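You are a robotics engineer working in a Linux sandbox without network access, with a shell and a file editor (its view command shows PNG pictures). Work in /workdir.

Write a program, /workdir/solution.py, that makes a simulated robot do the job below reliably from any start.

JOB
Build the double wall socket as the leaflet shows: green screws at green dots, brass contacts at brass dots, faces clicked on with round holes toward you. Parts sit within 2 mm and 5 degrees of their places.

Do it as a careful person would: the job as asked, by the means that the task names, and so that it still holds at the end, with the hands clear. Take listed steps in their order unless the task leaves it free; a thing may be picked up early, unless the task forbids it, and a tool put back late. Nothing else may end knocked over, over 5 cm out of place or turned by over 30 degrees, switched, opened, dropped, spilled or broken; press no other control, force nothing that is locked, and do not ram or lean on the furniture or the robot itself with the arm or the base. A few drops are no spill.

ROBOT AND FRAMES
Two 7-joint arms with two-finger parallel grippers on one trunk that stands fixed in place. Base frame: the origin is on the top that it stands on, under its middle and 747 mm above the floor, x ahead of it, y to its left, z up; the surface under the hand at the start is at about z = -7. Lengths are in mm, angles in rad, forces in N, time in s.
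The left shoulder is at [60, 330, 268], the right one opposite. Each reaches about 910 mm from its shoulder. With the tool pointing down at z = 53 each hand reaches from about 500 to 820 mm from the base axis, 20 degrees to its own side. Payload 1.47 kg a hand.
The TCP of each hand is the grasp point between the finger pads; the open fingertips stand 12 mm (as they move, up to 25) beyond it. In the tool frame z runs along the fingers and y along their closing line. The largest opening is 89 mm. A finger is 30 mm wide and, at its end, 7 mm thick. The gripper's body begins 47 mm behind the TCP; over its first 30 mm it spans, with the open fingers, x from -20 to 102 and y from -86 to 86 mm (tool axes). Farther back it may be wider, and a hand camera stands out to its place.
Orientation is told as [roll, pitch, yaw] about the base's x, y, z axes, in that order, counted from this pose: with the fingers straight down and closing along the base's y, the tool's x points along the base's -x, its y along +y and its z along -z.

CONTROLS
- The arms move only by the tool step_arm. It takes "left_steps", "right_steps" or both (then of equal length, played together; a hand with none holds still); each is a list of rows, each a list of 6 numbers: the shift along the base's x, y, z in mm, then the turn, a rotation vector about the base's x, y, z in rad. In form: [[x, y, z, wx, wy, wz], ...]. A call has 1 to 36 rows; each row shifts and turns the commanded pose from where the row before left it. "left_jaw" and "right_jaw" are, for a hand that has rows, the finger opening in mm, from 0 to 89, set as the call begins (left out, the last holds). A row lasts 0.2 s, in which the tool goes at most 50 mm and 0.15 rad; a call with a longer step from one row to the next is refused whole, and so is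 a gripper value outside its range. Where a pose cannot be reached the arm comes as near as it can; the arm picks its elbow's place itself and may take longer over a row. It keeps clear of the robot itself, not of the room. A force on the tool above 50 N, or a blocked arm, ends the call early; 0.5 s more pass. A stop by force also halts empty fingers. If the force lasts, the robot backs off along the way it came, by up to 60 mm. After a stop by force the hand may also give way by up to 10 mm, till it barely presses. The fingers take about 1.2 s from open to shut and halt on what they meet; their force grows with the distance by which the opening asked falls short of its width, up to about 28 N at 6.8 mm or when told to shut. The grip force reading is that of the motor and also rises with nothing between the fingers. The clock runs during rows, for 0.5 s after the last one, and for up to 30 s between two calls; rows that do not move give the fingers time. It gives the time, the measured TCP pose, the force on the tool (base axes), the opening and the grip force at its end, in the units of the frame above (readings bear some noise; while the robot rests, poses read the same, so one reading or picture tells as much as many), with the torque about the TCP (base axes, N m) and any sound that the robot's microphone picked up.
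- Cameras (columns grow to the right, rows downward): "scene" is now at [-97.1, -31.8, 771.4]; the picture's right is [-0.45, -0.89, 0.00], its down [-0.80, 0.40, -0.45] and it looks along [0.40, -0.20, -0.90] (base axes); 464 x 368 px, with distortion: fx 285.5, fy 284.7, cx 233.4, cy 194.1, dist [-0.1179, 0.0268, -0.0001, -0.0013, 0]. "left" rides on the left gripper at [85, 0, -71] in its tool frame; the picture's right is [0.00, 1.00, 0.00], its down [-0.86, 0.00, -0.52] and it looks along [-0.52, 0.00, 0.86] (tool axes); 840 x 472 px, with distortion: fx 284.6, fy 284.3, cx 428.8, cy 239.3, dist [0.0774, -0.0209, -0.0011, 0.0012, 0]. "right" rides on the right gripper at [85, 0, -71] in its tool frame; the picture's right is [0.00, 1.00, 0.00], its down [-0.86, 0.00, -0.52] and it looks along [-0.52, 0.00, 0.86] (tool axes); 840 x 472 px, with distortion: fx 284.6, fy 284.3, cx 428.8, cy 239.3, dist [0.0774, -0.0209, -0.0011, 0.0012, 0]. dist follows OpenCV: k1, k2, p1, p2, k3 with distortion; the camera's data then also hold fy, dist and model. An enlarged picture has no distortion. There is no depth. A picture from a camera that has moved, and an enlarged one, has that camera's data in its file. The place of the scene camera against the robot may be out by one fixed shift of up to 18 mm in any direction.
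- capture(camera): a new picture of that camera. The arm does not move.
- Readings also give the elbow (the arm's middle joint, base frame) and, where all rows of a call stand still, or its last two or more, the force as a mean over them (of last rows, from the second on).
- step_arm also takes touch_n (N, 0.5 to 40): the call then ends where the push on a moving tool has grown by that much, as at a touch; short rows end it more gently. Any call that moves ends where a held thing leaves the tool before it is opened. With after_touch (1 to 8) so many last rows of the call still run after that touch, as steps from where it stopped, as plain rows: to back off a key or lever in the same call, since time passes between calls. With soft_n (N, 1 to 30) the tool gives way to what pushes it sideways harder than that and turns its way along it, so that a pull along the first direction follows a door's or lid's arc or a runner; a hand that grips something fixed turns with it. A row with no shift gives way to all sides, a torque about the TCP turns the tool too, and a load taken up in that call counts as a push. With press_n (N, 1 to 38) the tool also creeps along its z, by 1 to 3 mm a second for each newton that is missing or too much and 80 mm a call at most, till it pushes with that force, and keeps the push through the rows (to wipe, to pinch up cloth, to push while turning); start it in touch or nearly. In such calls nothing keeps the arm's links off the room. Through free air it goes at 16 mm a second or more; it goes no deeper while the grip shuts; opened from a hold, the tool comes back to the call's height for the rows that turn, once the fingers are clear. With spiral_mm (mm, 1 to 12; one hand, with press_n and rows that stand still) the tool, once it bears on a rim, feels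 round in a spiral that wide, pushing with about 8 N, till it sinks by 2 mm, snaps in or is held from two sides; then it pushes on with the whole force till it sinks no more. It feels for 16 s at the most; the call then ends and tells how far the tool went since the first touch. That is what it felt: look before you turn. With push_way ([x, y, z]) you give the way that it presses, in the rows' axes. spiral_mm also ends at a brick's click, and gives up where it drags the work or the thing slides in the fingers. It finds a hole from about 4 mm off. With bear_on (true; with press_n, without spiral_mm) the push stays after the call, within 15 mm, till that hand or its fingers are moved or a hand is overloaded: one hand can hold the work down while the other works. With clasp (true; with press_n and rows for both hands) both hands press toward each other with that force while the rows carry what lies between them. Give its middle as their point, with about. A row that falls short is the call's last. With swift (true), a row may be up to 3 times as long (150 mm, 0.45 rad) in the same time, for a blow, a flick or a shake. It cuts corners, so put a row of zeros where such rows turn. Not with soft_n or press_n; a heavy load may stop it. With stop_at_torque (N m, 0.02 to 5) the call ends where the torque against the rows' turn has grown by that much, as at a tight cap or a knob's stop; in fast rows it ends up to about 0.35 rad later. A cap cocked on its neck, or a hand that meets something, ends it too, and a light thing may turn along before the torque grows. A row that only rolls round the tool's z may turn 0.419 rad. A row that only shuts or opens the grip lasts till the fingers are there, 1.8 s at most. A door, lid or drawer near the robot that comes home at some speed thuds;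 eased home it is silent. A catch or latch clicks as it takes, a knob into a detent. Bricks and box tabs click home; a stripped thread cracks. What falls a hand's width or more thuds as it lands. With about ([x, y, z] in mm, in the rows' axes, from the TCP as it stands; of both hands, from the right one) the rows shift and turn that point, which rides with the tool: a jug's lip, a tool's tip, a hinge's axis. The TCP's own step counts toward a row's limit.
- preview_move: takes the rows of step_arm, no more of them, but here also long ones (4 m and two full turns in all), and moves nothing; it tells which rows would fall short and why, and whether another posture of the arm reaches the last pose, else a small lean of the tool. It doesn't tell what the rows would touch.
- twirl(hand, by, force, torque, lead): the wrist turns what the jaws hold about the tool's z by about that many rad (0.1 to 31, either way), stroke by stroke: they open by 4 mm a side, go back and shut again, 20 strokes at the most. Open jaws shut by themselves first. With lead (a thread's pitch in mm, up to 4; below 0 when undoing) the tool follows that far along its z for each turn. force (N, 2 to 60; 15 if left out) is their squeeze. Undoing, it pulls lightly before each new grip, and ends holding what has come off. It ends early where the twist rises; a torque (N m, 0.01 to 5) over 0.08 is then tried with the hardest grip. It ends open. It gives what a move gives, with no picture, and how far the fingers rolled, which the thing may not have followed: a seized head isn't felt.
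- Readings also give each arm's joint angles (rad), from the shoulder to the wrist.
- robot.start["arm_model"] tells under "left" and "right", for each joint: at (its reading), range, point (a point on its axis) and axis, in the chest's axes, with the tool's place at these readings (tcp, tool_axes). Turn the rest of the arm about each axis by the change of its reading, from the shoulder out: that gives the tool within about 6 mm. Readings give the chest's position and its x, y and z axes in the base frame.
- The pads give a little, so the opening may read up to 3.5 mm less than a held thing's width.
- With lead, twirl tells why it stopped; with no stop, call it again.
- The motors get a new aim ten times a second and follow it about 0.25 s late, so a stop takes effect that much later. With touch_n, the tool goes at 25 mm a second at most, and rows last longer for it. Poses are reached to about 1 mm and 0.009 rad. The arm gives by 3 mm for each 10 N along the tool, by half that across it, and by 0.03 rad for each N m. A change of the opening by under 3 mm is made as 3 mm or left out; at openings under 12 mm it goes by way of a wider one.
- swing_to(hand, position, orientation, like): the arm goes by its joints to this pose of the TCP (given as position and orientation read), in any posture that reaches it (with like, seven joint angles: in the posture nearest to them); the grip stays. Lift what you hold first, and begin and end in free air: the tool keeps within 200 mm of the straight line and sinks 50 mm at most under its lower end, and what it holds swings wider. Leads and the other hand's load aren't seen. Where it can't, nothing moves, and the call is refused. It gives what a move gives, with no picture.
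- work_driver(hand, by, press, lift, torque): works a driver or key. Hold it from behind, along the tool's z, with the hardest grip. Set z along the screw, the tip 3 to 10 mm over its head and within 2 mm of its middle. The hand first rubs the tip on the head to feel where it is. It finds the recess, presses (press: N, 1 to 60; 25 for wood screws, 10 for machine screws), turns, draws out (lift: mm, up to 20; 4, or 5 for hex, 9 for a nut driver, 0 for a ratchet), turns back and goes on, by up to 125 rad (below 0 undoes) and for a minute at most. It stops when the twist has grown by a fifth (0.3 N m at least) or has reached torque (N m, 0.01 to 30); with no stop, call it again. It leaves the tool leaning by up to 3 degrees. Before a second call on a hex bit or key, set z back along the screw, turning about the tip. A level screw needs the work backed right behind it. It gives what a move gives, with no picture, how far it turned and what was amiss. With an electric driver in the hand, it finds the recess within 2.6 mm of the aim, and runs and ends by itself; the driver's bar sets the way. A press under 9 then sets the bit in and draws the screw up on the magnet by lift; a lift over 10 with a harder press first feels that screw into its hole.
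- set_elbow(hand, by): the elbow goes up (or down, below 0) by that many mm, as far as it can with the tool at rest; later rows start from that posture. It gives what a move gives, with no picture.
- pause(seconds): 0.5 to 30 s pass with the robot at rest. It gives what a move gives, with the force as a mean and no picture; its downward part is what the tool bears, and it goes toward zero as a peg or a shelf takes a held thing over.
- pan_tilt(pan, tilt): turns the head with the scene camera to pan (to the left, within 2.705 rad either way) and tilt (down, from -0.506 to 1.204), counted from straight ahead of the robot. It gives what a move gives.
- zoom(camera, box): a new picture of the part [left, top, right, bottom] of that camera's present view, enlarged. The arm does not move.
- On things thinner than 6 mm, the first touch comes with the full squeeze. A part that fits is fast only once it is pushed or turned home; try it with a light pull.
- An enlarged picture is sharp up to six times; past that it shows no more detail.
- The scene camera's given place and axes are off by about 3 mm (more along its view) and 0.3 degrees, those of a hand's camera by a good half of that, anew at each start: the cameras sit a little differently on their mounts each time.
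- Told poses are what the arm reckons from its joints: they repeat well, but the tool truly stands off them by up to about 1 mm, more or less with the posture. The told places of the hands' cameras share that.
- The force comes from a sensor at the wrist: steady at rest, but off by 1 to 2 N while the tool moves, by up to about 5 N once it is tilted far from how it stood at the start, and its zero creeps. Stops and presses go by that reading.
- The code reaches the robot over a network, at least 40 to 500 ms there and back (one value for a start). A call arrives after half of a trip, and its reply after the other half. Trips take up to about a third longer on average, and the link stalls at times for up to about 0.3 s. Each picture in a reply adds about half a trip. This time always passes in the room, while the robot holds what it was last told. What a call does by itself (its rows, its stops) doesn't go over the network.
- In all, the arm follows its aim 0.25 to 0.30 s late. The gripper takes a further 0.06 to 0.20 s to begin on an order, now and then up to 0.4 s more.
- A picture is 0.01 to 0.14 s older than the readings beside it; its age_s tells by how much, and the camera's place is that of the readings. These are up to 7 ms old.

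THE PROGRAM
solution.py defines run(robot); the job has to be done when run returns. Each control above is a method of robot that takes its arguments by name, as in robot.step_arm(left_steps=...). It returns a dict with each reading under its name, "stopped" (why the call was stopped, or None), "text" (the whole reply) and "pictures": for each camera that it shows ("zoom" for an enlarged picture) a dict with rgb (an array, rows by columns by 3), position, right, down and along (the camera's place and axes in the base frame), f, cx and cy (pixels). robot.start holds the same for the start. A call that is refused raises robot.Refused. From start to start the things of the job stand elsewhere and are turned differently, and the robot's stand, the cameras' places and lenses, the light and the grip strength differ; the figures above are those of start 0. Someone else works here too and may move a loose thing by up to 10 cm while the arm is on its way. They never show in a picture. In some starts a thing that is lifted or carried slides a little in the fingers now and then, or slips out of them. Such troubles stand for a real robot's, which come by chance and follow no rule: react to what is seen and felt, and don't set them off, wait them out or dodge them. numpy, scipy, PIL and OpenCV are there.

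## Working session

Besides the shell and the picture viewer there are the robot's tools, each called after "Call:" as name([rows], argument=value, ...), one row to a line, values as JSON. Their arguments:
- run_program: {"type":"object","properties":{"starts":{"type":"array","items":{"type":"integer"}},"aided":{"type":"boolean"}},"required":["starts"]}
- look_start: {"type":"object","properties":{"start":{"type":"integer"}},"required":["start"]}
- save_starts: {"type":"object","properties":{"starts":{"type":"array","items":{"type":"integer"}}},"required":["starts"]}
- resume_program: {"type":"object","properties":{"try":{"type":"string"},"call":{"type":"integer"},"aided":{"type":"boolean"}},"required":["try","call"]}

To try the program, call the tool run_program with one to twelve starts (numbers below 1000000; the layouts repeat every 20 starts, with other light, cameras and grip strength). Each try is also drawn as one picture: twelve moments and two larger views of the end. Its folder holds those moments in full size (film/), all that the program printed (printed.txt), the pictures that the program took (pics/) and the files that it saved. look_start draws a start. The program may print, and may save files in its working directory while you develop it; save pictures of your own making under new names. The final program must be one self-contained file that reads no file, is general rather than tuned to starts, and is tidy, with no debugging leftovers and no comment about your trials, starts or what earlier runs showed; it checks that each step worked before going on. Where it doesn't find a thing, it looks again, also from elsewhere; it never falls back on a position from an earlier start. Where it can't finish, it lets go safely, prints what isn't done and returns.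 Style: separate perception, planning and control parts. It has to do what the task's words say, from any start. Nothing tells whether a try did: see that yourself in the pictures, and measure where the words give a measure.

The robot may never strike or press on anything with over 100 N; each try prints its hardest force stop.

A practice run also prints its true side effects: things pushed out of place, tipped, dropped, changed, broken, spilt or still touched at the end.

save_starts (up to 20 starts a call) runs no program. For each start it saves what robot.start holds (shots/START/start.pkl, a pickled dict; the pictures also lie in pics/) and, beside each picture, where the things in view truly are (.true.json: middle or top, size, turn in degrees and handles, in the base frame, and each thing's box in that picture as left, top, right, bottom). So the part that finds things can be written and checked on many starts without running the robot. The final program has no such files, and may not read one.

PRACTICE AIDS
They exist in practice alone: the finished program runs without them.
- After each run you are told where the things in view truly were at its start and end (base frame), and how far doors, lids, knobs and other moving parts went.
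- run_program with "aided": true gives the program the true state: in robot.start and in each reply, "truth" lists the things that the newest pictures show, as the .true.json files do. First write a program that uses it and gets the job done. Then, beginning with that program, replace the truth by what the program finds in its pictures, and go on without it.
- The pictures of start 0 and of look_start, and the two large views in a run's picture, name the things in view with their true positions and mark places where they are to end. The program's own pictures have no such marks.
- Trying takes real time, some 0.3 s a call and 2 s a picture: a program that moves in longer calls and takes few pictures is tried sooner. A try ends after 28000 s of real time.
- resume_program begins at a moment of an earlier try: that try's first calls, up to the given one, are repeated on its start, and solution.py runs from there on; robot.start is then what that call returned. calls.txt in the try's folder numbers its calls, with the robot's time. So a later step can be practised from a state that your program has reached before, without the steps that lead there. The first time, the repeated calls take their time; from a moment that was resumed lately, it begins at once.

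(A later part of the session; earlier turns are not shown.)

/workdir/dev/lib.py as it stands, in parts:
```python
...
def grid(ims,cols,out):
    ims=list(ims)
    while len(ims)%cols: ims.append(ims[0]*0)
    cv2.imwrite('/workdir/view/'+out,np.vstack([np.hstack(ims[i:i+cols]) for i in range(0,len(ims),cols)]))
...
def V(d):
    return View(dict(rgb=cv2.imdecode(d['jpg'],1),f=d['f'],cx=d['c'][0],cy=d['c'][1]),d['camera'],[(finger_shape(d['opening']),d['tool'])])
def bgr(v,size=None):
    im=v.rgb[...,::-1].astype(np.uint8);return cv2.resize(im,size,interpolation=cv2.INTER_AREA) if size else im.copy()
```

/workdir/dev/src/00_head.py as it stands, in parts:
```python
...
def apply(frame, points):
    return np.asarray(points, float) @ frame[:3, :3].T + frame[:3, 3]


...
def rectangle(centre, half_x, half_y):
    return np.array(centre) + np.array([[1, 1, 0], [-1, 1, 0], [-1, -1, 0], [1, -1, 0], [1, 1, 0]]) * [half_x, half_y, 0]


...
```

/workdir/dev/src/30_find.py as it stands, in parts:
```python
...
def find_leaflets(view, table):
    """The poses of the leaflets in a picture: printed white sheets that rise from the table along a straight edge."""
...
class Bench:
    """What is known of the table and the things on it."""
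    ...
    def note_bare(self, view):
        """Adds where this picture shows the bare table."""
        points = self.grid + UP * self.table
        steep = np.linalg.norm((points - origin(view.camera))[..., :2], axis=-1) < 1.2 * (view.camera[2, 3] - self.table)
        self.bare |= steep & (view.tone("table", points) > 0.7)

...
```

View /workdir/start0/pics/000_scene.png

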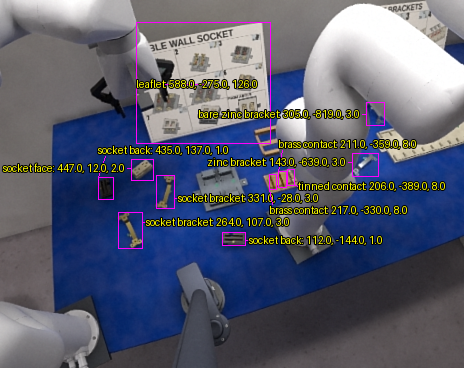

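View /workdir/start0/pics/000_left.png

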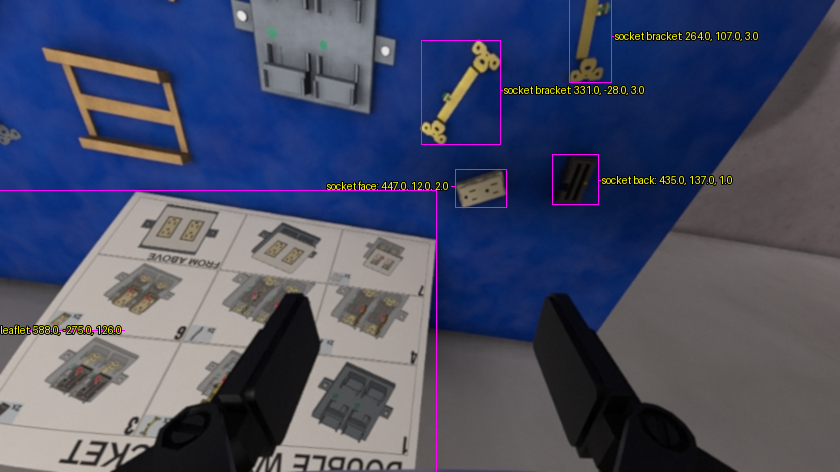

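```bash
cd /workdir; cat > dev/lay.py <<'E'
import json,pickle,glob
def layout(s):
    th={}
    for f in glob.glob(f'/workdir/shots/{s}/pics/*.true.json'):
        for t in json.load(open(f))['things']: th[(t['name'],tuple(t.get('centre',t.get('top',[]))))]=t
    return [th[k] for k in sorted(th)]
if __name__=='__main__':
    ab={'socket bracket':'Br','socket back':'Bk','socket face':'F','wall plate':'P','brass contact':'c','tinned contact':'t','leaflet':'L'}
    for s in range(20):
        L=layout(s);c=[t for t in L if 'contact' in t['name']][:1]
        print(s,' '.join(f"{ab[t['name']]}({t['centre'][0]:.0f},{t['centre'][1]:.0f})" for t in [t for t in L if t['name'] in ab and 'contact' not in t['name']]+c))
    print(layout(0)[-2])
E
python3 dev/lay.py; cd dev; python3 t_find.py 2>&1 | cut -c1-1500 | sed -n 6,13p
```

```text
0 L(588,-275) Bk(112,-144) Bk(435,137) Br(264,107) Br(331,-28) F(158,-493) F(447,12) P(201,-551) c(211,-359)
1 L(589,15) Bk(422,-50) Bk(459,370) Br(154,151) Br(219,255) F(70,-225) F(440,180) P(307,-186) c(206,-151)
2 L(588,-214) Bk(429,-163) Bk(430,-30) Br(194,91) Br(385,123) F(172,5) F(186,-365) P(144,-171)
3 L(522,183) Bk(161,117) Bk(208,402) Br(239,324) Br(275,214) F(141,-402) F(367,458) P(229,-414) c(299,-109)
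4 L(642,113) Bk(469,163) Bk(581,424) Br(329,353) Br(442,289) F(169,335) F(227,-155) P(164,-145) c(283,48)
5 L(596,67) Bk(382,123) Bk(455,-25) Br(199,177) Br(331,313) F(210,-299) F(503,368) P(388,-286) c(249,-113)
6 L(653,-69) Bk(397,279) Bk(400,166) Br(209,87) Br(376,77) F(149,231) F(317,-390) P(463,-216) c(302,-248)
7 L(616,-102) Bk(445,-130) Bk(485,177) Br(220,190) Br(229,111) F(252,-336) F(457,-20) P(275,-415) c(259,-210)
8 L(564,28) Bk(390,343) Bk(391,70) Br(197,174) Br(308,239) F(51,-207) F(148,71) P(269,-321) c(226,-161)
9 L(623,-47) Bk(399,102) Bk(429,-106) Br(140,207) Br(176,26) F(263,-383) F(424,2) P(424,-174) c(298,-181)
10 L(595,104) Bk(327,585) Bk(415,334) Br(245,461) Br(289,355) F(350,-193) F(398,545) P(171,-188)
11 L(588,136) Bk(369,147) Bk(382,433) Br(146,201) Br(335,301) F(206,395) F(353,-242) P(269,-320) c(254,-94)
12 L(658,175) Bk(215,481) Bk(461,397) Br(355,459) Br(383,338) F(291,583) F(423,-141) P(199,-123) c(270,44)
13 L(577,-127) Bk(410,-3) Bk(418,-92) Br(132,43) Br(270,119) F(2,-169) F(437,126) P(248,-421)
14 L(627,-49) Bk(436,-141) Bk(481,73) Br(176,39) Br(204,156) F(102,-244) F(434,292) P(352,-308) c(241,-256)
15 L(622,49) Bk(361,293) Bk(490,364) Br(244,313) Br(337,388) F(219,-126) P(196,-148)
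16 L(596,18) Bk(222,324) Bk(398,49) Br(152,119) Br(275,176) F(117,-229) F(380,275) P(398,-180) c(266,-153)
17 L(656,-31) Bk(187,-169) Bk(388,94) Br(199,53) Br(257,202) F(142,228) F(520,-435) P(464,-54) c(315,-234)
18 L(638,-101) Bk(143,244) Bk(144,-42) Br(250,67) Br(398,176) F(335,-418) F(421,295) P(441,26) c(265,-250)
19 L(632,-64) Bk(177,-152) Bk(455,167) Br(186,13) Br(397,97) F(271,243) F(416,-452) P(437,-180) c(289,-267)
{'name': 'zinc bracket', 'centre': [222.0, -627.0, 3.0], 'size': [106.0, 33.0, 20.0], 'yaw': 87.0, 'tilt': 0, 'foot_top_z': [-7.0, 14.0]}
wall plate [[0.0, 0.0, 0.0], [5.0, 180.0, 0.0]]
  leaflets [(array([ 597., -279.]), -99)] [([588.0, -275.0], -101.0)]
  leaflets [(array([ 591., -279.]), -99)] [([588.0, -275.0], -101.0)]
0 23.9
   [('bracket', [0.78, 0.77, 0.74, 0.75, 0.73]), ('bracket', [0.74, 0.77, 0.76, 0.83, 0.78, 0.74]), ('back', [0.91, 0.87, 0.9]), ('face', [0.93, 0.83, 0.91, 0.84]), ('back', [0.89, 0.91, 0.72]), ('wall plate', [0.8, 0.83, 0.78]), ('face', [0.65])]
  other back:0.50@779,165 back:0.51@640,-324 back:0.51@660,179 back:0.51@698,-152 back:0.53@-43,277 back:0.53@110,275 back:0.53@130,329 back:0.54@-61,-129 back:0.54@779,87 back:0.55@-23,259 back:0.55@56,158 back:0.56@443,-839 back:0.56@690,-570 back:0.57@0,-280 back:0.57@248,-125 back:0.57@718,-542 back:0.61@779,139 back:0.61@780,121 back:0.63@3,-279 back:0.65@779,113 back:0.66@107,-277 back:0.66@127,-361 back:0.67@125,-353 back:0.68@124,297 back:0.68@125,-361 back:0.68@126,-360 back:0.68@126,-296 back:0.68@127,-299 back:0.68@127,-297 back:0.69@122,298 back:0.69@125,-297 back:0.69@473,-871 back:0.70@125,296 back:0.71@125,296 brack:0.50@95,359 brack:0.51@66,279 brack:0.53@96,309 brack:0.55@232,-368 brack:0.57@354,-400 brack:0.60@312,-392 brack:0.63@99,319 brack:0.63@167,-531 brack:0.66@399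,-423 brack:0.68@229,-531 brack:0.68@307,-409 brack:0.69@304,-412 brack:0.71@226,-534 brack:0.71@396,-428 brack:0.72@230,-526 brack:0.73@393,-469 brack:0.74@313,-395 brack:0.75@310,-400 brack:0.76@160,-634 brack:0.77@352,-420 brack:0.78@218,-522 brack:0.81@353,-403 brack:0.82@355,-413 brack:0.83@352,-406 brack:0.86@354,-410 face:0.50@274,918 face:0.51@208,842 face:0.51@654,611 face:0.51@656,637 face:0.52@350,-43 face:0.54@312,-15 face:0.54@495,-311 face:0.55@304,603 face:0.55@326,-169 face:0.56@283,-145 face:0.56@474,-458 face:0.57@216,-512 face:0.58@278,-143 face:0.58@543,-89 face:0.61@267,-221 face:0.63@145,-583 face:0.63@266,-219 face:0.64@179,-519 face:0.64@249,-553 face:0.64@252,-544 fac
  leaflets [] [([522.0, 183.0], -97.0)]
  leaflets [(array([ 770., -647.]), -79), (array([519., 175.]), -97)] [([522.0, 183.0], -97.0)]
```

```bash
cd /workdir/dev; python3 - <<'E'
from lib import *
o,T=pickle.load(open('../runs/014_start3/survey.pkl','rb'))
grid([bgr(V(d),(640,360)) for d in o if 'wide' in d['name']],2,'a.png')
print([V(d).rgb.shape for d in o][:3])
E
```

```text
[(475, 840, 3), (475, 840, 3), (475, 840, 3)]
```

View /workdir/view/a.png

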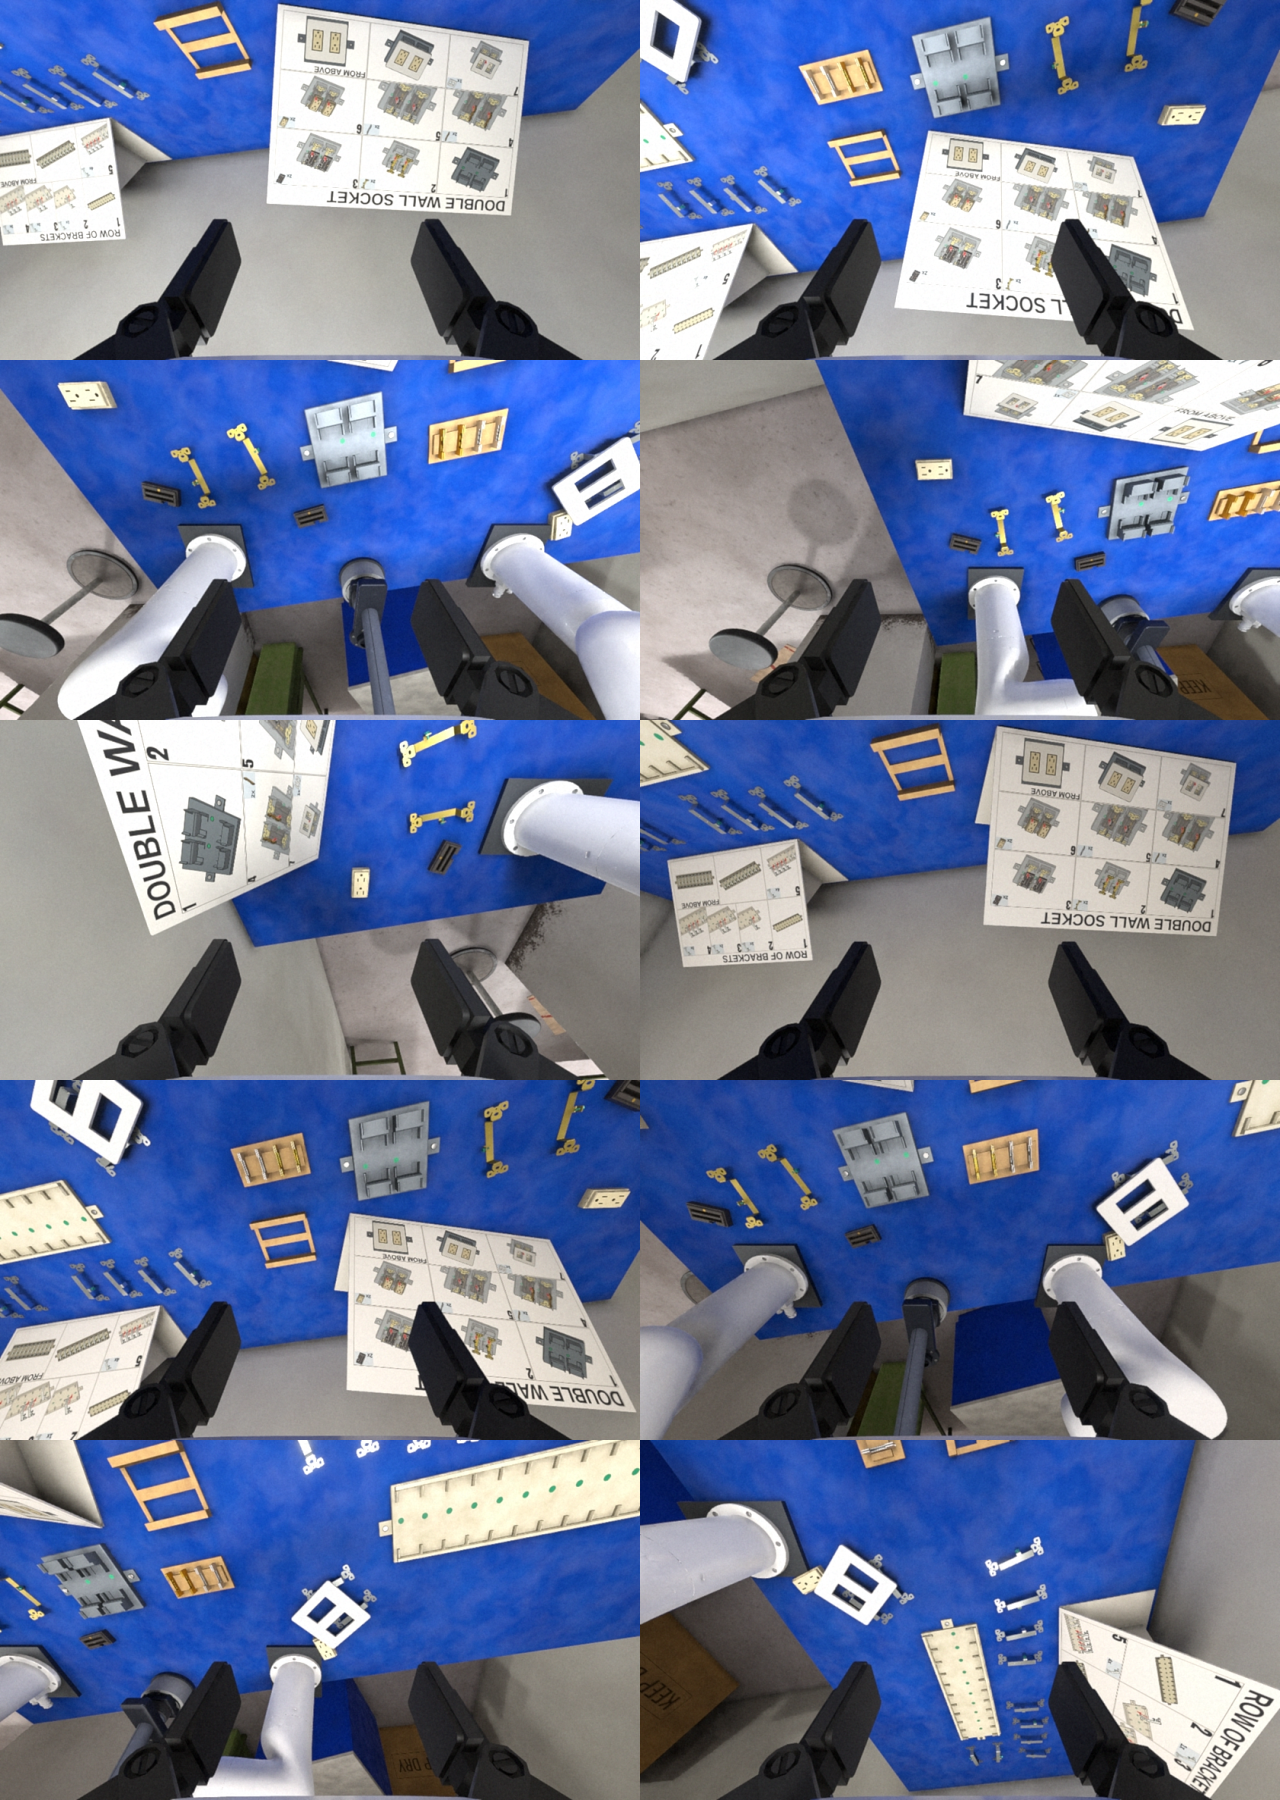

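```bash
cd /workdir/dev; python3 - <<'E'
from lib import *
ims=[]
for s in (0,3,4,9,14,18):
    o,T=pickle.load(open(f'../runs/014_start{s}/survey.pkl','rb'))
    b=Bench();L=[]
    for d in o:
        if 'wide' in d['name']:
            v=V(d);b.note_bare(v)
            if d['name'] in('wide0','wide1','wide4'): L+=[(d['name'],p) for p in find_leaflets(v,-6)]
    im=cv2.cvtColor(b.bare.astype(np.uint8)*120,cv2.COLOR_GRAY2BGR)
    px=lambda P:((P[:,:2]-b.CORNERS[0])/CELL).astype(np.int32)
    for n,p in L:
        col={'wide0':(0,0,255),'wide1':(0,255,0),'wide4':(255,100,0)}[n]
        cv2.polylines(im,[px(apply(p,rectangle((96,0,0),96,210)))],1,col)
    ims.append(im[::-1])
    print(s,[(t['centre'][:2],t['yaw']) for t in T if 'leaflet' in t['name']])
grid([cv2.resize(i,None,fx=.6,fy=.6,interpolation=cv2.INTER_AREA) for i in ims],6,'a.png')
E
```

```text
0 [([588.0, -275.0], -101.0)]
3 [([522.0, 183.0], -97.0)]
4 [([642.0, 113.0], -101.0), ([475.0, -651.0], -104.0)]
9 [([623.0, -47.0], -85.0)]
14 [([627.0, -49.0], -103.0)]
18 [([638.0, -101.0], -96.0)]
```

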